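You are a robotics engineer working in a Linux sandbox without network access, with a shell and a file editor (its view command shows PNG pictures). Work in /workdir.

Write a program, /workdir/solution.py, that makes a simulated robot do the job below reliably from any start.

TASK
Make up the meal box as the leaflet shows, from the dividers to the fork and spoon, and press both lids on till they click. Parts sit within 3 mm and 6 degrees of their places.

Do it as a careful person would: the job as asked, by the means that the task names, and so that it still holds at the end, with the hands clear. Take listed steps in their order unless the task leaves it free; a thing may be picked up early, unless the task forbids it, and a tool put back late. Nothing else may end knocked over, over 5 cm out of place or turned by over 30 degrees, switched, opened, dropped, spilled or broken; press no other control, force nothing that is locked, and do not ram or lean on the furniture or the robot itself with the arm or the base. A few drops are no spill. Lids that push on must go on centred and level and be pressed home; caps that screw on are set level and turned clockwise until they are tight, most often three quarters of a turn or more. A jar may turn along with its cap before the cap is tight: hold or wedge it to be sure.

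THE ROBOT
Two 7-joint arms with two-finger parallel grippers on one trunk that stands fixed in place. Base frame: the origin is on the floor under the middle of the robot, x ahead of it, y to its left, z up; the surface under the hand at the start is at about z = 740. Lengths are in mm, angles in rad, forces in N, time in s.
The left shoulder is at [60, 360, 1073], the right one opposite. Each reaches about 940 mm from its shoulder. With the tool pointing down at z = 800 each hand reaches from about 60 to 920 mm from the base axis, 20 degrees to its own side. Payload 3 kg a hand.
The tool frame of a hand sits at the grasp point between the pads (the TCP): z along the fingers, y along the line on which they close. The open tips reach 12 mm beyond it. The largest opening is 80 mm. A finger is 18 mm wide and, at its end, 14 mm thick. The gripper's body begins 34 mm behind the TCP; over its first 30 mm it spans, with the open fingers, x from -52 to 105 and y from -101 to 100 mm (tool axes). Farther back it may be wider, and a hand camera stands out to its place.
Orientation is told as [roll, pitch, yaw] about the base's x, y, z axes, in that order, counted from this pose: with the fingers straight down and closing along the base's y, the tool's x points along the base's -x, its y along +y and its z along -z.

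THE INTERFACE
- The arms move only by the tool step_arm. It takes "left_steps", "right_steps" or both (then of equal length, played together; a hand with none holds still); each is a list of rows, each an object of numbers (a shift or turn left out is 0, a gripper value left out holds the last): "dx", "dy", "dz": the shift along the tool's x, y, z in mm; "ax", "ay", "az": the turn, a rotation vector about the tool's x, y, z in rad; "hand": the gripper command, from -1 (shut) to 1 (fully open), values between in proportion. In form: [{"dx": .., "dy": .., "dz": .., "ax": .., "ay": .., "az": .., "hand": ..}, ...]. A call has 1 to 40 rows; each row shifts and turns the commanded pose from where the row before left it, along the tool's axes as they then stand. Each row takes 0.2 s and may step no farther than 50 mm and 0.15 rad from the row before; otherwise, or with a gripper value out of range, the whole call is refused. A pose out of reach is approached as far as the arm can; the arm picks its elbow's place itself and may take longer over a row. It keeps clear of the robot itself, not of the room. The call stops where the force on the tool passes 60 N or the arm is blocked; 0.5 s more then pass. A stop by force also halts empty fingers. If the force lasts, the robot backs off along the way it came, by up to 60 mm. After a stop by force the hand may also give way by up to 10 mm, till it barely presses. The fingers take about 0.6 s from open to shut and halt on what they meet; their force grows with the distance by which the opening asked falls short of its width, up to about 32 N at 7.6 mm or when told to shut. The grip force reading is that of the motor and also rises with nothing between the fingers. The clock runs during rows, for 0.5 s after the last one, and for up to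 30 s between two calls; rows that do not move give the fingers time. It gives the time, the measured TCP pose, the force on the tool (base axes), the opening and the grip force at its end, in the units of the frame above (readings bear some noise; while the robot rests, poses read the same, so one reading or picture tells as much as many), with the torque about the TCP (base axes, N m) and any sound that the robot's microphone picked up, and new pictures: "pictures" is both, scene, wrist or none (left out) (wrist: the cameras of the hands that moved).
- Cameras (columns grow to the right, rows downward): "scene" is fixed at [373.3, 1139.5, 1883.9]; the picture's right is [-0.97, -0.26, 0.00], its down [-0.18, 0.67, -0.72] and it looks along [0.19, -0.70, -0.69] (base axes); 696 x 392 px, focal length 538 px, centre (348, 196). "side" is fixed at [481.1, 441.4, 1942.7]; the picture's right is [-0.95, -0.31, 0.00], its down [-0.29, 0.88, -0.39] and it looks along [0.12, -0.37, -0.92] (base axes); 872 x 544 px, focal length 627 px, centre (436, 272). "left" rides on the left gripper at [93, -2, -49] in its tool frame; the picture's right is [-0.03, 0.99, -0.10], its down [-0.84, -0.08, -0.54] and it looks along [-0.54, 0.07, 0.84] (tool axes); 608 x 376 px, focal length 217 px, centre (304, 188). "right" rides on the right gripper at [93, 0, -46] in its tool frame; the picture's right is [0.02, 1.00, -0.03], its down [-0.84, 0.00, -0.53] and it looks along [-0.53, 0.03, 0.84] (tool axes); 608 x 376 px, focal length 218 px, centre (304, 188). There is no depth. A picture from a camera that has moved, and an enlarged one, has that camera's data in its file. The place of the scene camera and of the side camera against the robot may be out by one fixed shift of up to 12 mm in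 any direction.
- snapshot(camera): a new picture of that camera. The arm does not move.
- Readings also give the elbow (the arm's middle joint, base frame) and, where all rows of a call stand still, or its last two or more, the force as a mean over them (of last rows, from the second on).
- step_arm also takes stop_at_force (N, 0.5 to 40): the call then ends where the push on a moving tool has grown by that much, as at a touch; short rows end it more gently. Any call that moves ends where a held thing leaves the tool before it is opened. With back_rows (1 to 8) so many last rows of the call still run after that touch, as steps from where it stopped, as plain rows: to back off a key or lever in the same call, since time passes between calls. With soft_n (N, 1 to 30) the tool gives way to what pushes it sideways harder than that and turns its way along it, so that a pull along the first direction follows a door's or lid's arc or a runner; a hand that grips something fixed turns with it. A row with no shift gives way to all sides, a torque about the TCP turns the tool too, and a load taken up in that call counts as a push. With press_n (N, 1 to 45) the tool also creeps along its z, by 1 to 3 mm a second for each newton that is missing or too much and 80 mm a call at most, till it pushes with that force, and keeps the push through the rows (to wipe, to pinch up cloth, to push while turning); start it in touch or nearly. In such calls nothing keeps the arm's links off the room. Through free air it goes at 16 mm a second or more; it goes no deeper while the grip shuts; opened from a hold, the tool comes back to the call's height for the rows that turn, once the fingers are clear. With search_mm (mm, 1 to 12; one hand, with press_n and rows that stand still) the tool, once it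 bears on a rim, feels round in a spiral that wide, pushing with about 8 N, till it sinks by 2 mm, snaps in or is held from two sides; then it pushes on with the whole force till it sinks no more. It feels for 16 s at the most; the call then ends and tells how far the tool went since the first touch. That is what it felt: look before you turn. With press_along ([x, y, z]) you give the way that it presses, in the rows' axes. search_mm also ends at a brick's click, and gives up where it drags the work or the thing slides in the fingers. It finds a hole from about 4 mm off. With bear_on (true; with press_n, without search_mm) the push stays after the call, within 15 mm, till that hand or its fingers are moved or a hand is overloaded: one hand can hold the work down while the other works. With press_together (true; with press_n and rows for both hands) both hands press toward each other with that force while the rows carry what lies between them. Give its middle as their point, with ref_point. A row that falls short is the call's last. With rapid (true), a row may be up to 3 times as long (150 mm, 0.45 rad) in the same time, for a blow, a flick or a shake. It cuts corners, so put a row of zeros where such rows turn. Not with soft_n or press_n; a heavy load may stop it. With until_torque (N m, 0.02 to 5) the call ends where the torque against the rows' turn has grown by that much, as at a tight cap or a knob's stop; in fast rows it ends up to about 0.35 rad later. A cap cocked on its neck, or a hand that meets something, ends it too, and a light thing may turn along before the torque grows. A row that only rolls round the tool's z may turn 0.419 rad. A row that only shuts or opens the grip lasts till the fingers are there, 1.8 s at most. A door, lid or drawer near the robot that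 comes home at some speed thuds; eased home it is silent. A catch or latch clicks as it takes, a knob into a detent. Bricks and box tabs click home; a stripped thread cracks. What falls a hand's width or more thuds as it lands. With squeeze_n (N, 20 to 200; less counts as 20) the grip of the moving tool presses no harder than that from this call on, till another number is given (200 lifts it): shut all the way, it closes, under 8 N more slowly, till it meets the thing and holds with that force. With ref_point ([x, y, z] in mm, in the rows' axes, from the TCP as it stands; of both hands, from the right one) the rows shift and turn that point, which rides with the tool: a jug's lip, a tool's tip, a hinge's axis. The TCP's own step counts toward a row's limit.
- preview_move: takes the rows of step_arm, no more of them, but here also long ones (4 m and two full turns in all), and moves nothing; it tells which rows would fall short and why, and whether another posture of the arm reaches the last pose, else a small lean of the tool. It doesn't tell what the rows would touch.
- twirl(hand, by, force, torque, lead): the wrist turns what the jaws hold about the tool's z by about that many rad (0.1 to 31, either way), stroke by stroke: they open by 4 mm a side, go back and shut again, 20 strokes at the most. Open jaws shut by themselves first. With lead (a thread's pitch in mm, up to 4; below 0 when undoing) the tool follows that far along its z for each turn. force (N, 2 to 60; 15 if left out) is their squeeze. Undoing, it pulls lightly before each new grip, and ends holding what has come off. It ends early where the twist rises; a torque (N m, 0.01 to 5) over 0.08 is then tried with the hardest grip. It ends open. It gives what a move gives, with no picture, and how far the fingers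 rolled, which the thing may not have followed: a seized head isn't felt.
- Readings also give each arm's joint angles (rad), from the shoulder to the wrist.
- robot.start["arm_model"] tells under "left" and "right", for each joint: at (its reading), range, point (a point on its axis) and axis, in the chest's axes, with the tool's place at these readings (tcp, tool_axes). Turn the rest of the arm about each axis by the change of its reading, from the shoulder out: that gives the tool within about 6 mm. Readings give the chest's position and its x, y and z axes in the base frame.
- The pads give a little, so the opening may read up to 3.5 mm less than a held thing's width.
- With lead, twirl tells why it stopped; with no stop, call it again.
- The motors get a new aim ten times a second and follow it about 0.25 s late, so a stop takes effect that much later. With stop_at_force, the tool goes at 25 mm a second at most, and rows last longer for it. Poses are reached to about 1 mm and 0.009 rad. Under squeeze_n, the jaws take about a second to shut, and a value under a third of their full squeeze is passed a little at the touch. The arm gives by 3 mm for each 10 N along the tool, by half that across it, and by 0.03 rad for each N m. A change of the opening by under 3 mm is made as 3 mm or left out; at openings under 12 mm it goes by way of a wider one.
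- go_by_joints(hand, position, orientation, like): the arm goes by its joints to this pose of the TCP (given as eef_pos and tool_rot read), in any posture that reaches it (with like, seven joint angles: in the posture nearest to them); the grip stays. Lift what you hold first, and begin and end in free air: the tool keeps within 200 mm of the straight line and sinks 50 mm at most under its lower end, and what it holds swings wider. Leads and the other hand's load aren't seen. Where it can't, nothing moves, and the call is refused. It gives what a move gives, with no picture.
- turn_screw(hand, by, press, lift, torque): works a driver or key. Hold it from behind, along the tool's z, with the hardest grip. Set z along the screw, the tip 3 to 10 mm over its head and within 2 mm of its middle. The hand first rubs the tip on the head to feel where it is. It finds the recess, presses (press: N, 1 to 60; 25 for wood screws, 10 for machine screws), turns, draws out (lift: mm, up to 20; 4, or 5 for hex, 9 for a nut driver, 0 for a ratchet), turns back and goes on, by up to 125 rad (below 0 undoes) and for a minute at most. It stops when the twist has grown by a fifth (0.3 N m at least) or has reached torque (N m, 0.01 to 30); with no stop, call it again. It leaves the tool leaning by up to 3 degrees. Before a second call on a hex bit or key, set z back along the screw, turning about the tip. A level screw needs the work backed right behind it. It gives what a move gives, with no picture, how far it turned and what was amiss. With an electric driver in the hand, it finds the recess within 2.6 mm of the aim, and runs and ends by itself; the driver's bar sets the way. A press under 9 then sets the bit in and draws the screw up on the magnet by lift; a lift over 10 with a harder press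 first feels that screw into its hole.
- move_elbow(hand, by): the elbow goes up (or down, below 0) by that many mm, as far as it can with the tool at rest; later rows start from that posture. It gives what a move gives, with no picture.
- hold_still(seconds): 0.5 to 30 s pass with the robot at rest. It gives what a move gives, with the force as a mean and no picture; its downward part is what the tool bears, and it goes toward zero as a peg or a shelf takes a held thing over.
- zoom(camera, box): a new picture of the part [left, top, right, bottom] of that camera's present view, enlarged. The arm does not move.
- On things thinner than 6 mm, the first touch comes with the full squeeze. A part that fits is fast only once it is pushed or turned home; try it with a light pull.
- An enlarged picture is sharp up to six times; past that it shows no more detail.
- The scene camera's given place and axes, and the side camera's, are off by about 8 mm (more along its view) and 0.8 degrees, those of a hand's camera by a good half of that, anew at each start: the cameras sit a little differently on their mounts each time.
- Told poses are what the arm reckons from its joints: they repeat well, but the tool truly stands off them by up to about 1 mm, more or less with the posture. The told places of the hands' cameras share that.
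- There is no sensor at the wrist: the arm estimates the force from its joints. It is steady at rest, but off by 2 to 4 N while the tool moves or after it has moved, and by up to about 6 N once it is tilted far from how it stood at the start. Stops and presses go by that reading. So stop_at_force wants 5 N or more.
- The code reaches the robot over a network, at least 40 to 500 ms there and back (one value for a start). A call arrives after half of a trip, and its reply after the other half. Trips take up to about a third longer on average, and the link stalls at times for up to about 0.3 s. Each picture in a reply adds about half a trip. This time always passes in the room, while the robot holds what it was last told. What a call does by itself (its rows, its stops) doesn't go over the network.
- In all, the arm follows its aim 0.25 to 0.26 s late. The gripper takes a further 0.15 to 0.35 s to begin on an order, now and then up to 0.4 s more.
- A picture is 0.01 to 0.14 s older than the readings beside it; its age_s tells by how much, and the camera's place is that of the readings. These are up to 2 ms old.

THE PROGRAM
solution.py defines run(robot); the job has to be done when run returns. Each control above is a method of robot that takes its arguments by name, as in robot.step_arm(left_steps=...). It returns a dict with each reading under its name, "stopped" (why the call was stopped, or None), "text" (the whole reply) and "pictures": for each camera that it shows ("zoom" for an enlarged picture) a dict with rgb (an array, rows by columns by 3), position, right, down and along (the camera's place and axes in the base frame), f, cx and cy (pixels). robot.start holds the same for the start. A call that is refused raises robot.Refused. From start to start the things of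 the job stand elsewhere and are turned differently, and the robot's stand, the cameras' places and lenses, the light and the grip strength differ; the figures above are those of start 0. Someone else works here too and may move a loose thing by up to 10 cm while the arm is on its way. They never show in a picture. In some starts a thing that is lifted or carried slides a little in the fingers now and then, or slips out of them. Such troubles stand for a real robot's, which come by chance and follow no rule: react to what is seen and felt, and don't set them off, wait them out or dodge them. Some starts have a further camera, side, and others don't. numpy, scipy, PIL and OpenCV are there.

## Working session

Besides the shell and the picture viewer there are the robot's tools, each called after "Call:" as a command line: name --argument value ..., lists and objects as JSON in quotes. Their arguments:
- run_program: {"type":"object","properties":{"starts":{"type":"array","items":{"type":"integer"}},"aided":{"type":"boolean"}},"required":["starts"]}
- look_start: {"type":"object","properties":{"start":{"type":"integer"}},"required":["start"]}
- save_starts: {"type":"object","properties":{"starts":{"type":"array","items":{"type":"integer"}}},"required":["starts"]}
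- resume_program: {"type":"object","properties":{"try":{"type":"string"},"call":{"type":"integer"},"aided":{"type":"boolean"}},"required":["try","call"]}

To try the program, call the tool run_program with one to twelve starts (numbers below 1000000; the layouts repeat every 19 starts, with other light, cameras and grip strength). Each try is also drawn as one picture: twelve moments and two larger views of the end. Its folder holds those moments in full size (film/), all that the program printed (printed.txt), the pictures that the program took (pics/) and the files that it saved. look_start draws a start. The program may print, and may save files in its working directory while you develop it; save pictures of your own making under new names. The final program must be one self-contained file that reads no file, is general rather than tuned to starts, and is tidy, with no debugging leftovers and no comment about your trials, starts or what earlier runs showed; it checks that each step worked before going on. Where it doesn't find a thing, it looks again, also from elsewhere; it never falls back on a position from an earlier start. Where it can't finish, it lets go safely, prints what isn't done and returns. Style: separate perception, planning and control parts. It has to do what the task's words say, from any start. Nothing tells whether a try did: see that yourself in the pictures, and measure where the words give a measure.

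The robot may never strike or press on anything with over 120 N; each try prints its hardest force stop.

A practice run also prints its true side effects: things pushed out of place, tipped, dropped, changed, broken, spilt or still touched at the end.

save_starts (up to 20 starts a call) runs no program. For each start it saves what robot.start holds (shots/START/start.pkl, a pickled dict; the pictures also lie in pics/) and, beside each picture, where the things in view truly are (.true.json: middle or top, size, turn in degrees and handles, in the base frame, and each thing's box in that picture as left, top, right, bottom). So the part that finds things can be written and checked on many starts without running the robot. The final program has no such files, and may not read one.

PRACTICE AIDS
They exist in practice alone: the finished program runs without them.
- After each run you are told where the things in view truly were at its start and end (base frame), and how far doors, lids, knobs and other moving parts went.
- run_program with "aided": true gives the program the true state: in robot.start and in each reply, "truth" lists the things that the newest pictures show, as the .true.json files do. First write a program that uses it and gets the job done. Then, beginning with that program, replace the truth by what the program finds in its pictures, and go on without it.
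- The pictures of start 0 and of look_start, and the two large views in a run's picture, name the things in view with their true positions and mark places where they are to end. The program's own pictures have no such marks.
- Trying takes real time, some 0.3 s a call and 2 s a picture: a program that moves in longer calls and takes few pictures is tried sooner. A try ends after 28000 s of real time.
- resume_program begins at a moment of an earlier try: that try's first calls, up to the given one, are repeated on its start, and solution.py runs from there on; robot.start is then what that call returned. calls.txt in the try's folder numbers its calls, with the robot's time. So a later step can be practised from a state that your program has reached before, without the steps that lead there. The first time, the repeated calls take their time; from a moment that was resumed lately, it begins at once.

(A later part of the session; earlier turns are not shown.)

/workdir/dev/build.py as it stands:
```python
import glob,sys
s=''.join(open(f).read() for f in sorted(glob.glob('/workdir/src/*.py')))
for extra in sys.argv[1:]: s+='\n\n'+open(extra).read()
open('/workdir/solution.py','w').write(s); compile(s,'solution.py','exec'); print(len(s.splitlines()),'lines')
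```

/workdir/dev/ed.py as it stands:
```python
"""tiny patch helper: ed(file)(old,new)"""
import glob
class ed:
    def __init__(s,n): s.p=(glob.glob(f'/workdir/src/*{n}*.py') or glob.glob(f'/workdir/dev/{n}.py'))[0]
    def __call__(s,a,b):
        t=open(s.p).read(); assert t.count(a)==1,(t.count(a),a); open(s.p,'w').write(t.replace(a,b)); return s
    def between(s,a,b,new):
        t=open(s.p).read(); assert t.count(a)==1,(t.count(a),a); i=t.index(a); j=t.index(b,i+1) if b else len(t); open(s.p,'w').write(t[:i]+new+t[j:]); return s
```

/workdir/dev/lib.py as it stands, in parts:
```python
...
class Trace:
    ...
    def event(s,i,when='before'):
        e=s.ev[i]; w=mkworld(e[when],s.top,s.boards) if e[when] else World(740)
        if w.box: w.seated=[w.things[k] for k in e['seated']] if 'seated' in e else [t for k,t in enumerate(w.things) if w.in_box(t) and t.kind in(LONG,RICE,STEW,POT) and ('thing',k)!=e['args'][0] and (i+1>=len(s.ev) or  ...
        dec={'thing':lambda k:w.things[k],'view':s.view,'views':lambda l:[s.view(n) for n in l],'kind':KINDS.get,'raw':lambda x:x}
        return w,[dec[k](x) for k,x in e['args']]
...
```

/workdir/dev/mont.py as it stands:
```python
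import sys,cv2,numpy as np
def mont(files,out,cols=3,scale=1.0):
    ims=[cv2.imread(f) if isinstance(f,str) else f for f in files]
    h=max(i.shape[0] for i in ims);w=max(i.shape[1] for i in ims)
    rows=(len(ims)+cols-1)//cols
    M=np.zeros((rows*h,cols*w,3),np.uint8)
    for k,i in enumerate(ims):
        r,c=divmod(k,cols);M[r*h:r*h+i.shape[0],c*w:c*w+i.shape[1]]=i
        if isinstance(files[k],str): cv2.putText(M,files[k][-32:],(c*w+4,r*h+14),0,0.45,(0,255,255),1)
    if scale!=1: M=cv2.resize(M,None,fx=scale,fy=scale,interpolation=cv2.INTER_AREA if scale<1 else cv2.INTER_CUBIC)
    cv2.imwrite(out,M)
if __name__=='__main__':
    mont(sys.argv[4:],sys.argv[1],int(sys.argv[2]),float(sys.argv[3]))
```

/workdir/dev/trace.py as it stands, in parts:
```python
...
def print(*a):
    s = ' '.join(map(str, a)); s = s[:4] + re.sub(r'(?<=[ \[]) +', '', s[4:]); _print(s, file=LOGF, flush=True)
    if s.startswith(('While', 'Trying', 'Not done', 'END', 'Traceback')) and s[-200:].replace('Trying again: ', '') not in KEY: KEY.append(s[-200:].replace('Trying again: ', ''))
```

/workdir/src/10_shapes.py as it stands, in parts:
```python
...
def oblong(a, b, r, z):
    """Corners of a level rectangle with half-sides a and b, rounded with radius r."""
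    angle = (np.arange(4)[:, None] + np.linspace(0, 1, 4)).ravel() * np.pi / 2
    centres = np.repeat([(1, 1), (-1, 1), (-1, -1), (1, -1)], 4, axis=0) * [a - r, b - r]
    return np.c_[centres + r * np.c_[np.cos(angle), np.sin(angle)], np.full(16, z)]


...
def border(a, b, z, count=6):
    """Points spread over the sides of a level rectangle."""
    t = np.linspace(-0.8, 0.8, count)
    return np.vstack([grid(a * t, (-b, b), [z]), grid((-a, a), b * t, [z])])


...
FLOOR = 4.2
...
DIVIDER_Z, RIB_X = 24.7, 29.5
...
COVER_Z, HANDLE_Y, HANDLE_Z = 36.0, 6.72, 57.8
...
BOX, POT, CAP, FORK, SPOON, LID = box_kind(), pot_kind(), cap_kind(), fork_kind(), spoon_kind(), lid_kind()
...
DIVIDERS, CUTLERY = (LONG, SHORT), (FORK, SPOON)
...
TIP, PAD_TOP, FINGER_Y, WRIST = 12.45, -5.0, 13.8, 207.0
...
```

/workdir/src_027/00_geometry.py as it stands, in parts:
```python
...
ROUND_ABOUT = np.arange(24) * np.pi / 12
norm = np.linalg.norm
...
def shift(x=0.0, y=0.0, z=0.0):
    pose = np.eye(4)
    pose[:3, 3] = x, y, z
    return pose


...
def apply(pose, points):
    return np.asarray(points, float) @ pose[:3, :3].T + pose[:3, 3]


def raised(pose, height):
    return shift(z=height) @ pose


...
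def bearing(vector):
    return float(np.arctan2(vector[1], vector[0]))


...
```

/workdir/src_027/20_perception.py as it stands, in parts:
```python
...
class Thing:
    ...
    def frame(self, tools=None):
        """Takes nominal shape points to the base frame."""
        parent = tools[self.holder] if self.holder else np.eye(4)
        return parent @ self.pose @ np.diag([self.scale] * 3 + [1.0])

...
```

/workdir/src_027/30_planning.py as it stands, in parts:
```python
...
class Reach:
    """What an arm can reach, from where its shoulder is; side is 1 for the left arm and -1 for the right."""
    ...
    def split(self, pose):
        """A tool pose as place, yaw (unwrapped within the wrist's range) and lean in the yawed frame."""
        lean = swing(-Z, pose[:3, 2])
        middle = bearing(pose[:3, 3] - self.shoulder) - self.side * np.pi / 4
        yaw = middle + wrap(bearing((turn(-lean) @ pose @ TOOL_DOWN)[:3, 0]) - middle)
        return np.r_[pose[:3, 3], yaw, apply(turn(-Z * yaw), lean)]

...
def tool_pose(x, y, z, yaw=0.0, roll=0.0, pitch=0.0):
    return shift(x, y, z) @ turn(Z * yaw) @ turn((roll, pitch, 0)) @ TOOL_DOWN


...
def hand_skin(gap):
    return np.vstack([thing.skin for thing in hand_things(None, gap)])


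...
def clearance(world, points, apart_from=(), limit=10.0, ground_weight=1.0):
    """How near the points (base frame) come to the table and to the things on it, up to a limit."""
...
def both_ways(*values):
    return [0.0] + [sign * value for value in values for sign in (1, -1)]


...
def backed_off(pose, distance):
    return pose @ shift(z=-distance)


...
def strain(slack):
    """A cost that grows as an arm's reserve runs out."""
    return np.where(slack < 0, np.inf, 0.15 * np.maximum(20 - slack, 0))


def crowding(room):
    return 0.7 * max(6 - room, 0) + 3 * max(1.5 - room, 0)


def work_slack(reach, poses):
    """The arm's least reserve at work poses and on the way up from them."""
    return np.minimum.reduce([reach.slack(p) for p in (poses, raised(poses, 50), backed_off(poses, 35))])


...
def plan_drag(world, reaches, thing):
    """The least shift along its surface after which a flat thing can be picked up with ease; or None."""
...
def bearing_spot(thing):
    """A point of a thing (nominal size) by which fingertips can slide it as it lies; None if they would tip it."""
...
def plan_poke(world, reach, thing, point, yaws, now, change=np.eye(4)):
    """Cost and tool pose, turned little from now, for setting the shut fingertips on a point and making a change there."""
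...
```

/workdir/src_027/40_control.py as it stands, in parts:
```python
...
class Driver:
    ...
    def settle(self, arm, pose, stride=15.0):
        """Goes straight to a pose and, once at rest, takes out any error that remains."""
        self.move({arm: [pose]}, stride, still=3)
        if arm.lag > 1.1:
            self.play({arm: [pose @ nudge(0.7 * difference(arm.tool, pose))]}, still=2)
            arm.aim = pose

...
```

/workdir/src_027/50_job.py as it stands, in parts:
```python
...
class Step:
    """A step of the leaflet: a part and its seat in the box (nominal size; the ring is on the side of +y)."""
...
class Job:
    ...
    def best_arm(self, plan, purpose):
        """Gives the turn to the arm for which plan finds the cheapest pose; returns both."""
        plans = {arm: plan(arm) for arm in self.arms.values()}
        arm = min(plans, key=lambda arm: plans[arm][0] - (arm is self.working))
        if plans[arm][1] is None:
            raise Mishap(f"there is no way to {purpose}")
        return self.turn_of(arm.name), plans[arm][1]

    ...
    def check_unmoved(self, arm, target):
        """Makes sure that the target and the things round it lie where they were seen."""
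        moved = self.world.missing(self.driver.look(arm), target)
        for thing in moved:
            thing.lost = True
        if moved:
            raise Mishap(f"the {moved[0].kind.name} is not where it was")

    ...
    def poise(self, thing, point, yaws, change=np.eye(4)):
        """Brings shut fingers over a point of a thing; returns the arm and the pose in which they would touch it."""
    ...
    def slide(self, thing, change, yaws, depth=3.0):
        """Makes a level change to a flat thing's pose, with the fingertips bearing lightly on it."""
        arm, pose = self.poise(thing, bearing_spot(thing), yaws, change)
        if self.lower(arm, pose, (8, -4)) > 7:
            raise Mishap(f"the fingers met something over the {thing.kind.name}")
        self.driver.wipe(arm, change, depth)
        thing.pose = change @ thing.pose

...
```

```bash
cd /workdir && sed -n '1,/^def plan_drag/p' src/30_planning.py && cat dev/t_x.py
```

```text
# ======================================================================================
# Planning: reach, clearance, grips, routes and viewpoints
# ======================================================================================

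@dataclass(eq=False)
class Reach:
    """What an arm can reach, from where its shoulder is; side is 1 for the left arm and -1 for the right."""
    shoulder: np.ndarray
    side: int

    def slack(self, poses):
        """The reserve of stretch (mm) or of wrist roll (a like measure) at these tool poses; below 0: none."""
        local = np.einsum("...ji,...j->...i", poses[..., :3, :3], self.shoulder - poses[..., :3, 3]) + WRIST * Z
        x, y, z = np.moveaxis(local, -1, 0)
        stretch = 714 - np.hypot(np.hypot(x, y) - 88, z)
        return np.minimum(stretch, 100 * (2.7 - np.abs(wrap(np.arctan2(y, x) + self.side * np.pi / 4))))

    def split(self, pose):
        """A tool pose as place, yaw (unwrapped within the wrist's range) and lean in the yawed frame."""
        lean = swing(-Z, pose[:3, 2])
        middle = bearing(pose[:3, 3] - self.shoulder) - self.side * np.pi / 4
        yaw = middle + wrap(bearing((turn(-lean) @ pose @ TOOL_DOWN)[:3, 0]) - middle)
        return np.r_[pose[:3, 3], yaw, apply(turn(-Z * yaw), lean)]

    def line(self, start, goal, stride=45.0):
        """Tool poses in even steps from start (left out) to goal."""
        a, b = self.split(start), self.split(goal)
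        count = int(np.ceil(max(norm((b - a)[:3]) / stride, norm((b - a)[3:]) / 0.13, 1)))
        return [tool_pose(*(a + (b - a) * t)[:6]) for t in np.arange(1, count + 1) / count]


def tool_pose(x, y, z, yaw=0.0, roll=0.0, pitch=0.0):
    return shift(x, y, z) @ turn(Z * yaw) @ turn((roll, pitch, 0)) @ TOOL_DOWN


@functools.lru_cache(maxsize=64)
def hand_skin(gap):
    return np.vstack([thing.skin for thing in hand_things(None, gap)])


def fingertips(tool, gap):
    return apply(tool, grid([0], (-(gap + FINGER_Y) / 2, (gap + FINGER_Y) / 2), [TIP]))


def clearance(world, points, apart_from=(), limit=10.0, ground_weight=1.0):
    """How near the points (base frame) come to the table and to the things on it, up to a limit."""
    least = min(limit, ground_weight * (points[:, 2] - world.ground(points)).min())
    low = points[points[:, 2] < world.table + 95 + limit]
    for thing in world.things:
        if not thing.holder and thing not in apart_from:
            local = apply(inv(thing.frame()), points if thing.kind is LEAFLET else low)
            least = min(least, thing.scale * thing.kind.body.distance(local, limit))
    return least


# ---- Grips ---------------------------------------------------------------------------

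@dataclass(eq=False)
class Grip:
    tool: np.ndarray            # the tool's pose in the thing's frame as the fingers close
    settled: np.ndarray         # the same once the thing has come to lie flat against the pads
    width: float
    cost: float
    gap: float = 0.0            # how far the fingers stay apart, if they are not to squeeze

    @property
    def roll(self):
        return tilt(inv(self.tool) @ self.settled)


def from_above(poses):
    return poses[..., 2, 2] < -0.55


def pinches(scale, spots, yaws, pitches, rolls=(0.0,), flip=0.0):
    """Grips from above at spots (x, y, height of the fingertips, width, cost), for all these turns of the tool.

    A tool that leans along its closing line tips the thing as it shuts, so it is set to tip it about its foot.
    With flip, all this applies to the thing as it lies after that turn about its x.
    """
    found = []
    for (x, y, tips, width, cost), yaw, pitch, roll in itertools.product(spots, yaws, pitches, rolls):
        height = scale * tips + TIP * np.cos(pitch) + 7 * abs(np.sin(pitch)) + 14 * abs(np.sin(roll))
        foot = turn(-X * flip) @ shift(scale * x, scale * y, 4.5) @ turn(Z * yaw)
        tool = tool_pose(0, 0, height - 4.5, pitch=pitch)
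        found.append(Grip(foot @ turn(X * roll) @ tool, foot @ tool, scale * width,
                          cost + 8 * abs(pitch) + 20 * abs(roll) + 100 * roll ** 2))
    return found


def rib_grips(scale):
    """Grips on a pair of the long divider's ribs: these let the tool lean across it while a board's slot holds it."""
    found = []
    for x, side, way, lean in itertools.product((RIB_X, -RIB_X), (1, -1), (1, -1), np.arange(2, 8) / 10):
        y = side * (1.4 + (4.3 + 4.5 * np.cos(lean) + 8.2 * np.sin(lean)) / scale)
        found += pinches(scale, [(x, y, 10, 10, 4)], [way * np.pi / 2], [side * way * lean])
    return found


def cradles(scale, yaws):
    """Holds that spare the thin pot: the fingers stop just short of its narrow foot, and it wedges as they rise."""
    found = pinches(scale, [(0, 0, 1.5, 2 * POT_R, 0)], yaws, both_ways(0.12))
    return [replace(grip, gap=grip.width + 0.2 - 2 * POT_TAPER * (scale * POT_Z - grip.tool[2, 3] + PAD_TOP))
            for grip in found]


def both_ways(*values):
    return [0.0] + [sign * value for value in values for sign in (1, -1)]


@functools.lru_cache(maxsize=None)
def grips(kind, scale):
    """All the ways to hold a kind, cheapest first."""
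    along, across = (0, np.pi), (np.pi / 2, -np.pi / 2)
    if kind in DIVIDERS:
        spots = [(x, 0, tips, 2.8, abs(x) / 20 + extra) for tips, extra in ((12, 0), (15.5, 3))
                 for x in (both_ways(10, 50, 68) if kind is LONG else both_ways(14, 28))]
        found = pinches(scale, spots, along, both_ways(0.15, 0.3, 0.45, 0.6), both_ways(0.07, 0.14, 0.22, 0.3, 0.4))
        for side in (1, -1):
            spots = [(x, -side * DIVIDER_Z / 2, -3.5 if kind is LONG else -2, DIVIDER_Z, abs(x) / 20)
                     for x in (both_ways(12, 50, 70) if kind is LONG else both_ways(25, 38))]
            found += pinches(scale, spots, along, both_ways(0.15, 0.3, 0.45), flip=side * np.pi / 2)
            ribs = [(x, -side * DIVIDER_Z / 2, 1, 10, 4) for x in (RIB_X, -RIB_X) if kind is LONG]
            found += pinches(scale, ribs, across, both_ways(*np.arange(1, 9) / 10), flip=side * np.pi / 2)
    elif kind in (RICE, STEW):
        spots = [(0, y, 30.5, 2 * TUB_X, abs(y) / 3) for y in both_ways(10, 20)]
        found = pinches(scale, spots, across, both_ways(0.12, 0.25))
    elif kind is POT:
        found = pinches(scale, [(0, 0, 16, 2 * POT_R, 20), (0, 0, 22, 2 * POT_R, 22)], ROUND_ABOUT, both_ways(0.12, 0.25))
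        found += cradles(scale, ROUND_ABOUT)
    elif kind is CAP:
        found = pinches(scale, [(0, 0, 3, 2 * CAP_R, 0), (0, 0, 5.5, 2 * CAP_R, 3)], ROUND_ABOUT, both_ways(0.12, 0.25))
    elif kind in CUTLERY:
        spots = [(x, 0, middle - 5.5 + less, width, cost + 1.5 * less) for less in (0, 2)
                 for x, middle, width, cost in ((6, 9.8, 7.5, 0), (-4, 9.7, 8.4, 1), (-14, 8.7, 9.4, 2),
                                                (-30, 6.7, 11.3, 6), (-46, 5.5, 12.6, 8))]
        found = pinches(scale, spots, along, both_ways(0.15, 0.3, 0.45), both_ways(0.15))
        spots = [(-58, 0, -8.5, 13.3, 1), (-46, 0, -9.5, 12.6, 0), (-30, 0, -10.5, 11.3, 3)]
        found += pinches(scale, spots, along, both_ways(0.15, 0.3, 0.45, 0.6), flip=np.pi)
    elif kind is LID:
        spots = [(x, 0, 39, 2 * HANDLE_Y, abs(x) / 2.5) for x in both_ways(8, 16)]
        found = pinches(scale, spots, along, both_ways(*np.arange(1, 9) / 10), both_ways(0.08, 0.16))
    else:
        sides = [(x, side * (BOX_Y - WALL / 2), 8, WALL, abs(x) / 20) for side in (1, -1) for x in both_ways(55)]
        ends = [(side * (BOX_X - WALL / 2), y, 8, WALL, abs(y) / 20) for side in (1, -1) for y in (8, 45, -45)]
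        found = pinches(scale, sides, along, both_ways(0.2, 0.4)) + pinches(scale, ends, across, both_ways(0.2, 0.4))
    return sorted(found, key=lambda grip: grip.cost)


HOPELESS = 60.0     # the cost from which on a pose is of no use


def release_gap(width):
    """How far to open from a hold; from a narrow one the fingers would swing wider on their way to a smaller gap."""
    return max(16.5, width + 4.5)


def backed_off(pose, distance):
    return pose @ shift(z=-distance)


def likenesses(kind):
    """The turns after which a kind looks the same."""
    count = kind.folds or 24
    return [turn(Z * 2 * np.pi * k / count) for k in range(count)]


def strain(slack):
    """A cost that grows as an arm's reserve runs out."""
    return np.where(slack < 0, np.inf, 0.15 * np.maximum(20 - slack, 0))


def crowding(room):
    return 0.7 * max(6 - room, 0) + 3 * max(1.5 - room, 0)


def work_slack(reach, poses):
    """The arm's least reserve at work poses and on the way up from them."""
    return np.minimum.reduce([reach.slack(p) for p in (poses, raised(poses, 50), backed_off(poses, 35))])


@dataclass(eq=False)
class Pick:
    hand: str
    grip: Grip
    pose: np.ndarray
    opening: float
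    cost: float


def snagging(world, pose, opening):
    """A cost for bringing the fingertips down near where they have met something before."""
    return sum(12 * ramp(norm((tip - snag)[:2]), 40, 10) for tip in fingertips(pose, opening) for snag in world.snags
               if tip[2] < snag[2] + 1)


def picks(world, reaches, thing, spread=8.0):
    """The best ways to take hold of a thing where it lies, for each hand."""
    choice = grips(thing.kind, thing.scale)
    if thing.kind is LONG and world.ground(apply(thing.frame(), grid((-RIB_X, RIB_X), (-5, 5), [0]))).min() > world.table:
        choice = choice + rib_grips(thing.scale)
    poses = thing.pose @ np.array([grip.tool for grip in choice])
    sunk = max(0.0, world.ground(thing.skin).min() - thing.skin[:, 2].min())

    def room_at(pose, gap):
        return clearance(world, apply(raised(pose, sunk + 0.5), hand_skin(round(gap))), [thing], ground_weight=3)

    found = []
    for hand, reach in reaches.items():
        costs = np.array([grip.cost for grip in choice]) + strain(work_slack(reach, poses))
        costs[~from_above(poses)] = np.inf
        best = HOPELESS
        for index in np.argsort(costs, kind="stable")[:600]:
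            if costs[index] > best + spread:
                break
            grip, pose = choice[index], poses[index]
            options = []
            for play, extra in ((12, 0), (6, 2)):
                opening = round(min(80, grip.width + play + 40 * grip.roll))
                room = min(room_at(pose, opening), room_at(backed_off(pose, 15), opening), room_at(pose, grip.width) + 1)
                options.append((costs[index] + extra + crowding(room), room, opening))
                if room > 2:
                    break
            cost, room, opening = min(options)
            snags = snagging(world, pose, opening)
            if room > -1.5 and snags < 40:
                found.append(Pick(hand, grip, pose, opening, cost + snags))
                best = min(best, cost + snags)
    return found


def placing(world, reach, thing, hold, width, goal):
    """The cheapest way to set a thing, with the tool at hold in its frame, down at goal: cost and the thing's pose."""
    options = [(np.inf, goal)]
    for like in likenesses(thing.kind):
        pose = goal @ like @ hold
        cost = float(strain(work_slack(reach, pose)))
        if cost < min(cost for cost, _ in options) + 1 and from_above(pose):
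            cost += crowding(clearance(world, apply(pose, hand_skin(round(width))), [thing]))
            options.append((cost + 0.2 * abs(reach.split(pose)[3]), goal @ like))
    return min(options, key=lambda option: option[0])


def hands_apart(change, gap, opening):
    """How near the hands come as one moves in to this change from the other's tool, and the other draws back."""
    poses = change, backed_off(change, 25), shift(z=25) @ change
    skin = np.vstack([apply(pose, hand_skin(round(opening))[::2]) for pose in poses])
    return min(part.kind.body.distance(apply(inv(part.pose), skin), 15) for part in hand_things(None, gap))


def plan_meeting(world, giver, taker, change):
    """Cost and pose for the giving tool, high between the arms, with the taking tool at this change from it."""
    wrist_to_wrist = apply(change, -WRIST * Z) + WRIST * Z
    facing = turn(swing(wrist_to_wrist / norm(wrist_to_wrist), taker.side * Y))
    place = at_height(shift(*((giver.shoulder + taker.shoulder) / 2 + 450 * X)), world.table + 270)
    poses = np.array([place @ turn(Y * angle) @ facing for angle in ROUND_ABOUT])
    costs = sum(strain(reach.slack(tools) - 90) + 4 * (1 - tools[:, :3, 2] @ (0.3, 0, -0.95)) + 0.5 * (1 + tools[:, 0, 0])
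                for reach, tools in ((giver, poses), (taker, poses @ change)))
    return costs.min(), poses[costs.argmin()]


def plan_hand_over(world, giver, taker, thing, hold, width, goal):
    """How to pass a thing, held with the tool at hold in its frame, on its way to goal: cost, new grip, giver's pose."""
    best = HOPELESS, None, None
    for grip in grips(thing.kind, thing.scale):
        if grip.roll > 0.01 or not from_above(grip.tool) or grip.cost > best[0]:
            continue
        change = inv(hold) @ grip.tool
        room = hands_apart(change, width + 12, min(80, grip.width + 16))
        if room > 6:
            cost, pose = plan_meeting(world, giver, taker, change)
            cost += grip.cost + 15 - room
            if cost < best[0]:
                passing_back = np.inf if from_above(hold) else HOPELESS / 2
                cost += min(placing(world, taker, thing, grip.tool, grip.width, goal)[0], passing_back)
                best = min(best, (cost, grip, pose), key=lambda option: option[0])
    return best


def plan_transfer(world, reaches, thing, goal):
    """The best pick from which the thing can be set down at goal, by the same hand if possible; or None."""
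    options = sorted(picks(world, reaches, thing), key=lambda pick: pick.cost)
    best, best_cost, known = None, 1.5 * HOPELESS, {}
    for pick in options:
        if pick.cost > best_cost:
            break
        hold = pick.grip.settled
        key = pick.hand, tuple(hold[2].round(2) if not thing.kind.folds else hold.round(2).ravel())
        if key not in known:
            known[key] = placing(world, reaches[pick.hand], thing, hold, pick.grip.width, goal)[0]
        cost = pick.cost + known[key] + 0.2 * abs(reaches[pick.hand].split(pick.pose)[3])
        if cost < best_cost and known[key] < HOPELESS:
            best, best_cost = pick, cost
    if best or thing.kind not in DIVIDERS + CUTLERY:
        return best
    for pick in options[:16]:
        giver, taker = sorted(reaches.values(), key=lambda reach: reach is not reaches[pick.hand])
        cost, grip, _ = plan_hand_over(world, giver, taker, thing, pick.grip.settled, pick.grip.width, goal)
        if grip and pick.cost + cost < best_cost:
            best, best_cost = pick, pick.cost + cost
    return best


def plan_drag(world, reaches, thing):
from lib import *
t=Trace('018_start17'); w,a=t.event(73,'after'); sp=a[0]
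R={'left':Reach(np.array([60,360,1073.]),1),'right':Reach(np.array([60,-360,1073.]),-1)}
goal=w.box.pose@shift(0,-68*w.scale,4)
t0=time.time(); c=plan_drag(w,R,sp); print(c[:3,3],time.time()-t0); sp.pose=c@sp.pose
P=sorted(picks(w,R,sp),key=lambda p:p.cost); print(len(P))
for p in P[:8]:
    t0=time.time(); g,k=(R[p.hand],R['left' if p.hand=='right' else 'right']); r=plan_hand_over(w,g,k,sp,p.grip.settled,p.grip.width,goal)
    print(p.hand,round(p.cost,1),p.grip.tool[:3,3],p.grip.tool[:3,2],r[0],r[1] and (r[1].tool[:3,3],r[1].tool[:3,2]),round(time.time()-t0,1))
```

```bash
cd /workdir && cat > /tmp/p.py <<'EOF'
import sys; sys.path.insert(0,'/workdir/dev')
from ed import ed
e=ed('planning')
e('''    for yaw, pitch in itertools.product(yaws, both_ways(0.15, 0.3, 0.45)):
        pose = backed_off(tool_pose(*point, yaw, pitch=pitch), TIP)
''','''    for pitch, yaw in itertools.product(both_ways(*np.arange(1, 7) * 0.15), yaws):
        pose = tool_pose(*point + TIP_R * Z, yaw, pitch=pitch)
        pose = pose @ shift(x=4.5 * np.sign(pose[2, 0].round(3)), z=TIP_R - TIP)
''')
e=ed('shapes')
e('TIP, PAD_TOP, FINGER_Y, WRIST = 12.45, -5.0, 13.8, 207.0','TIP, TIP_R, PAD_TOP, FINGER_Y, WRIST = 12.45, 4.3, -5.0, 13.8, 207.0')
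e('oblong(8.76, 12.0, 4.3, y)','oblong(8.76, 12.0, TIP_R, y)')
e=ed('job')
e('Step(FORK, (0, -35, FLOOR)','Step(FORK, (-0.7, -35, FLOOR)')
e('''            box_share, own_share = ([box.middle, thing.middle] - places) @ way / max(way @ way, 1)
            depth *= 0.4 if box_share > 0.4 else 1.6 if own_share < 0.4 else 1
''','''            if norm(way) > 1.5:
                box_share, own_share = ([box.middle, thing.middle] - places) @ way / (way @ way)
                depth = np.clip(depth * (0.4 if box_share > 0.4 else 1.6 if own_share < 0.4 else 1), 0.5, 5)
''')
e('''        lenience = np.interp(self.touches[thing], (2, 6), (1, 1.7))
        return np.hypot(x / along, y / across) < lenience and z < 2.2 and norm(turned) < 0.085
''','''        lenience = np.interp(self.touches[thing], (2, 6), (1, 1.7))
        trust = (0.4, 1, 1) if thing.kind in CUTLERY else 1        # the roll of a narrow thing hardly shows
        return np.hypot(x / along, y / across) < lenience and z < 2.2 and norm(turned * trust) < 0.085
''')
EOF
python3 /tmp/p.py && python3 dev/build.py dev/trace.py && grep -n "spoon" runs/027_start36/trace.txt | head -20 && cat > dev/t_y.py <<'EOF'
from lib import *
t=Trace('027_start36'); i=[i for i,e in enumerate(t.ev) if e['name']=='measure'][-1]; w,a=t.event(i,'after'); sp=a[0]
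R={'left':Reach(np.array([60,360,1073.]),1),'right':Reach(np.array([60,-360,1073.]),-1)}
c=plan_drag(w,R,sp); print(sp.middle,c[:3,3])
for r in R.values():
    p=apply(sp.frame(),bearing_spot(sp)); cost,pose=plan_poke(w,r,sp,p,ROUND_ABOUT,tool_pose(500,0,900),c); print(cost,p,pose)
    if pose is not None: print(apply(pose,hand_skin(0))[:,2].min())
EOF
cd dev && python3 t_y.py
```

```text
2307 lines
13:  E12 identify -> spoon[851.3 -184.7 747. ] | 
18:  E15 missing box[754.7 -52.2 756.4] -> d[-0. 0. 0. 0. -0. -0.] | box:95/195 spoon:100/8
183:  E69 measure spoon[851.2 -185. 747.7] -> True d[-0.1 -0.1 -0.7 1.3 -0. 0.3] | spoon:83/180,79/165
184:#320 take spoon[851.2 -185. 747.7]
186:#320 slide spoon[851.2 -185. 747.7]
191:Trying again: the spoon could not be taken where it lay.
192:  E70 measure spoon[826.2 -141.7 747.7] -> False d[0. -0. 0. 0. 0. 0.] | spoon:0/217,4/153
193:Trying again: the spoon is not where it was.
194:#333 search spoon[826.2 -141.7 747.7]
195:  E71 identify ['spoon[826.2 -141.7 747.7]'] -> spoon[933.3 -160.5 747.7] | 
196:  E72 refind spoon[933.3 -160.5 747.7] -> True d[-104.3 30.3 1.2 -0.6 -0.5 -1.4] | 
197:  E73 measure spoon[933.1 -160.3 747.6] -> True d[0.2 -0.1 0.1 -0.8 0.3 -0. ] | spoon:94/180,81/232
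198:#343 take spoon[933.1 -160.3 747.6]
200:#343 slide spoon[933.1 -160.3 747.6]
201:Trying again: there is no way to touch the spoon.
202:  E74 measure spoon[933.2 -160.4 747.5] -> True d[-0.1 -0. 0.2 -0.2 -0.1 0. ] | spoon:84/232,95/185
203:#347 take spoon[933.2 -160.4 747.5]
205:#347 slide spoon[933.2 -160.4 747.5]
206:Trying again: there is no way to touch the spoon.
207:  E75 measure spoon[933.2 -160.3 748.1] -> True d[0. 0.2 -0.6 0.3 -0.2 -0.1] | spoon:94/200,81/147
[ 933.39 -160.52  747.91] [-75.   0.   0.]
inf [ 928.31 -158.13  746.79] None
inf [ 928.31 -158.13  746.79] None
```

```bash
cd /workdir/dev && sed -n 184,192p ../runs/027_start36/trace.txt; cat >> t_y.py <<'EOF'
r=R['right']
for pitch in (.45,.6,.75,.9,1.05):
    b=max((float(work_slack(r,backed_off(tool_pose(*p,y,pitch=s*pitch),TIP))),y,s) for y in ROUND_ABOUT for s in (1,-1)); P=backed_off(tool_pose(*p,b[1],pitch=b[2]*pitch),TIP); print(pitch,b,clearance(w,apply(P,hand_skin(0)),[sp]))
EOF
python3 t_y.py
```

```text
#320 take spoon[851.2 -185. 747.7]
   
#320 slide spoon[851.2 -185. 747.7]
   #324 r stop_8 z767.3 F[1 0 -1] g0.0 
   #325 r stop_8 z757.4 F[-1 0 3] g0.0 
   lowered to -1.8 [-0.2 0.7 1.8 -0. -0. 0. ]
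   #327 r stop_15 z757.5 F[2 -7 4] g0.0 
Trying again: the spoon could not be taken where it lay.
  E70 measure spoon[826.2 -141.7 747.7] -> False d[0. -0. 0. 0. 0. 0.] | spoon:0/217,4/153
[ 933.39 -160.52  747.91] [-75.   0.   0.]
inf [ 928.31 -158.13  746.79] None
inf [ 928.31 -158.13  746.79] None
0.45 (-21.987967746211552, np.float64(3.4033920413889427), 1) 0.5246569300614965
0.6 (-7.74955445396256, np.float64(3.4033920413889427), 1) -0.6424355234927361
0.75 (-0.10155089682837115, np.float64(3.4033920413889427), 1) -1.695402103147444
0.9 (1.1509106073481234, np.float64(3.141592653589793), 1) -2.6105954495847072
1.05 (0.49189588337856094, np.float64(0.5235987755982988), -1) -78.34687056662597
```

```bash
cd /workdir && cat > /tmp/p.py <<'EOF'
import sys; sys.path.insert(0,'/workdir/dev')
from ed import ed
e=ed('planning')
e.between('def bearing_spot(thing):',None,'''def bearing_spots(thing):
    """The points of a thing (nominal size) by which fingertips can slide it as it lies without tipping it, best first."""
    (_, on_side, upright), half_length = thing.pose[2, :3], thing.kind.body.high[0]
    if thing.kind in CUTLERY:
        return [(10 - half_length, 0, 4.5), (48, 0, 3)] if upright > 0 else [(6, 0, 7), (48, 0, 0.5), (-25, 0, 4.5)]
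    if thing.kind in DIVIDERS and abs(on_side) > 0.7:
        return [(x, 1.4 * np.sign(on_side), DIVIDER_Z / 2) for x in both_ways(half_length - 15)]
    if thing.kind is LID:
        return sorted(border(70, 62, COVER_Z, 3), key=lambda point: apply(thing.frame(), point)[0])[:2]
    return []


def plan_poke(world, reach, thing, spots, yaws, now, change=np.eye(4)):
    """Cost and tool pose, turned little from now, for setting the shut fingertips on a spot and making a change there."""
    best_cost, best = np.inf, None
    for (rank, spot), pitch, yaw in itertools.product(enumerate(spots), both_ways(*np.arange(1, 7) * 0.15), yaws):
        pose = tool_pose(*apply(thing.frame(), spot) + TIP_R * Z, yaw, pitch=pitch)
        pose = pose @ shift(x=4.5 * np.sign(pose[2, 0].round(3)), z=TIP_R - TIP)
        cost = (6 * rank + strain(work_slack(reach, pose)) + 10 * abs(pitch)
                + 0.3 * abs(reach.split(pose)[3] - reach.split(now)[3]))
        if cost < best_cost:
            skin = apply(raised(pose, -3), hand_skin(0))
            cost += crowding(clearance(world, np.vstack([skin, apply(change, skin)]), [thing]))
            if cost < best_cost:
                best_cost, best = cost, pose
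    return best_cost, best
''')
e=ed('job')
e('''        change = None if bearing_spot(thing) is None else plan_drag(self.world, self.reaches, thing)
        if change is not None:
            self.slide(thing, change, ROUND_ABOUT)
''','''        spots = bearing_spots(thing)
        change = plan_drag(self.world, self.reaches, thing) if spots else None
        if change is not None:
            self.slide(thing, change, spots, ROUND_ABOUT)
''')
e('''    def poise(self, thing, point, yaws, change=np.eye(4)):
        """Brings shut fingers over a point of a thing; returns the arm and the pose in which they would touch it."""
        point = apply(thing.frame(), point)
        arm, pose = self.best_arm(lambda arm: plan_poke(self.world, arm.reach, thing, point, yaws, arm.aim, change),
''','''    def poise(self, thing, spots, yaws, change=np.eye(4)):
        """Brings shut fingers over one of these spots of a thing; returns the arm and the pose in which they touch it."""
        arm, pose = self.best_arm(lambda arm: plan_poke(self.world, arm.reach, thing, spots, yaws, arm.aim, change),
''')
e('''        self.driver.settle(arm, raised(pose, 30))
        self.touches''','''        self.driver.settle(arm, raised(pose, 30))
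        self.check_unmoved(arm, thing)
        self.touches''')
e('self.poise(thing, Z * thing.kind.body.high[2], ROUND_ABOUT)','self.poise(thing, [Z * thing.kind.body.high[2]], ROUND_ABOUT)')
e('def slide(self, thing, change, yaws, depth=3.0):','def slide(self, thing, change, spots, yaws, depth=3.0):')
e('self.poise(thing, bearing_spot(thing), yaws, change)','self.poise(thing, spots, yaws, change)')
e('self.slide(thing, change, bearing(thing.pose[:3, 1])','self.slide(thing, change, bearing_spots(thing)[:1], bearing(thing.pose[:3, 1])')
EOF
python3 /tmp/p.py && python3 dev/build.py dev/trace.py && cat > dev/t_y.py <<'EOF'
from lib import *
t=Trace('027_start36'); i=[i for i,e in enumerate(t.ev) if e['name']=='measure'][-1]; w,a=t.event(i,'after'); sp=a[0]
R={'left':Reach(np.array([60,360,1073.]),1),'right':Reach(np.array([60,-360,1073.]),-1)}
c=plan_drag(w,R,sp); print(sp.middle,c[:3,3])
for r in R.values():
    cost,pose=plan_poke(w,r,sp,bearing_spots(sp),ROUND_ABOUT,tool_pose(500,0,900),c); print(cost,pose)
    if pose is not None: s=apply(pose,hand_skin(0)); print(s[s[:,2]<s[:,2].min()+.1].mean(0), apply(sp.frame(),np.array(bearing_spots(sp))))
EOF
cd dev && python3 t_y.py; grep -h "missing" ../runs/027_*/trace.txt | grep -o "box:[0-9]*/[0-9]*" | awk -F'[:/]' '$3>20{print $2}' | sort -n | head -20 | tr '\n' ' '
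```

```text
2309 lines
[ 933.39 -160.52  747.91] [-75.   0.   0.]
inf None
15.31402419569483 [[  -0.9     0.      0.43  892.94]
 [   0.      1.      0.   -141.71]
 [  -0.43    0.     -0.9   765.87]
 [   0.      0.      0.      1.  ]]
[ 890.25 -145.77  750.74] [[ 928.31 -158.13  746.79]
 [ 892.44 -141.71  752.27]
 [ 954.61 -170.4   749.58]]
55 56 69 73 84 86 88 91 94 94 95 95 95 95 95 96 96 97 97 98 
```

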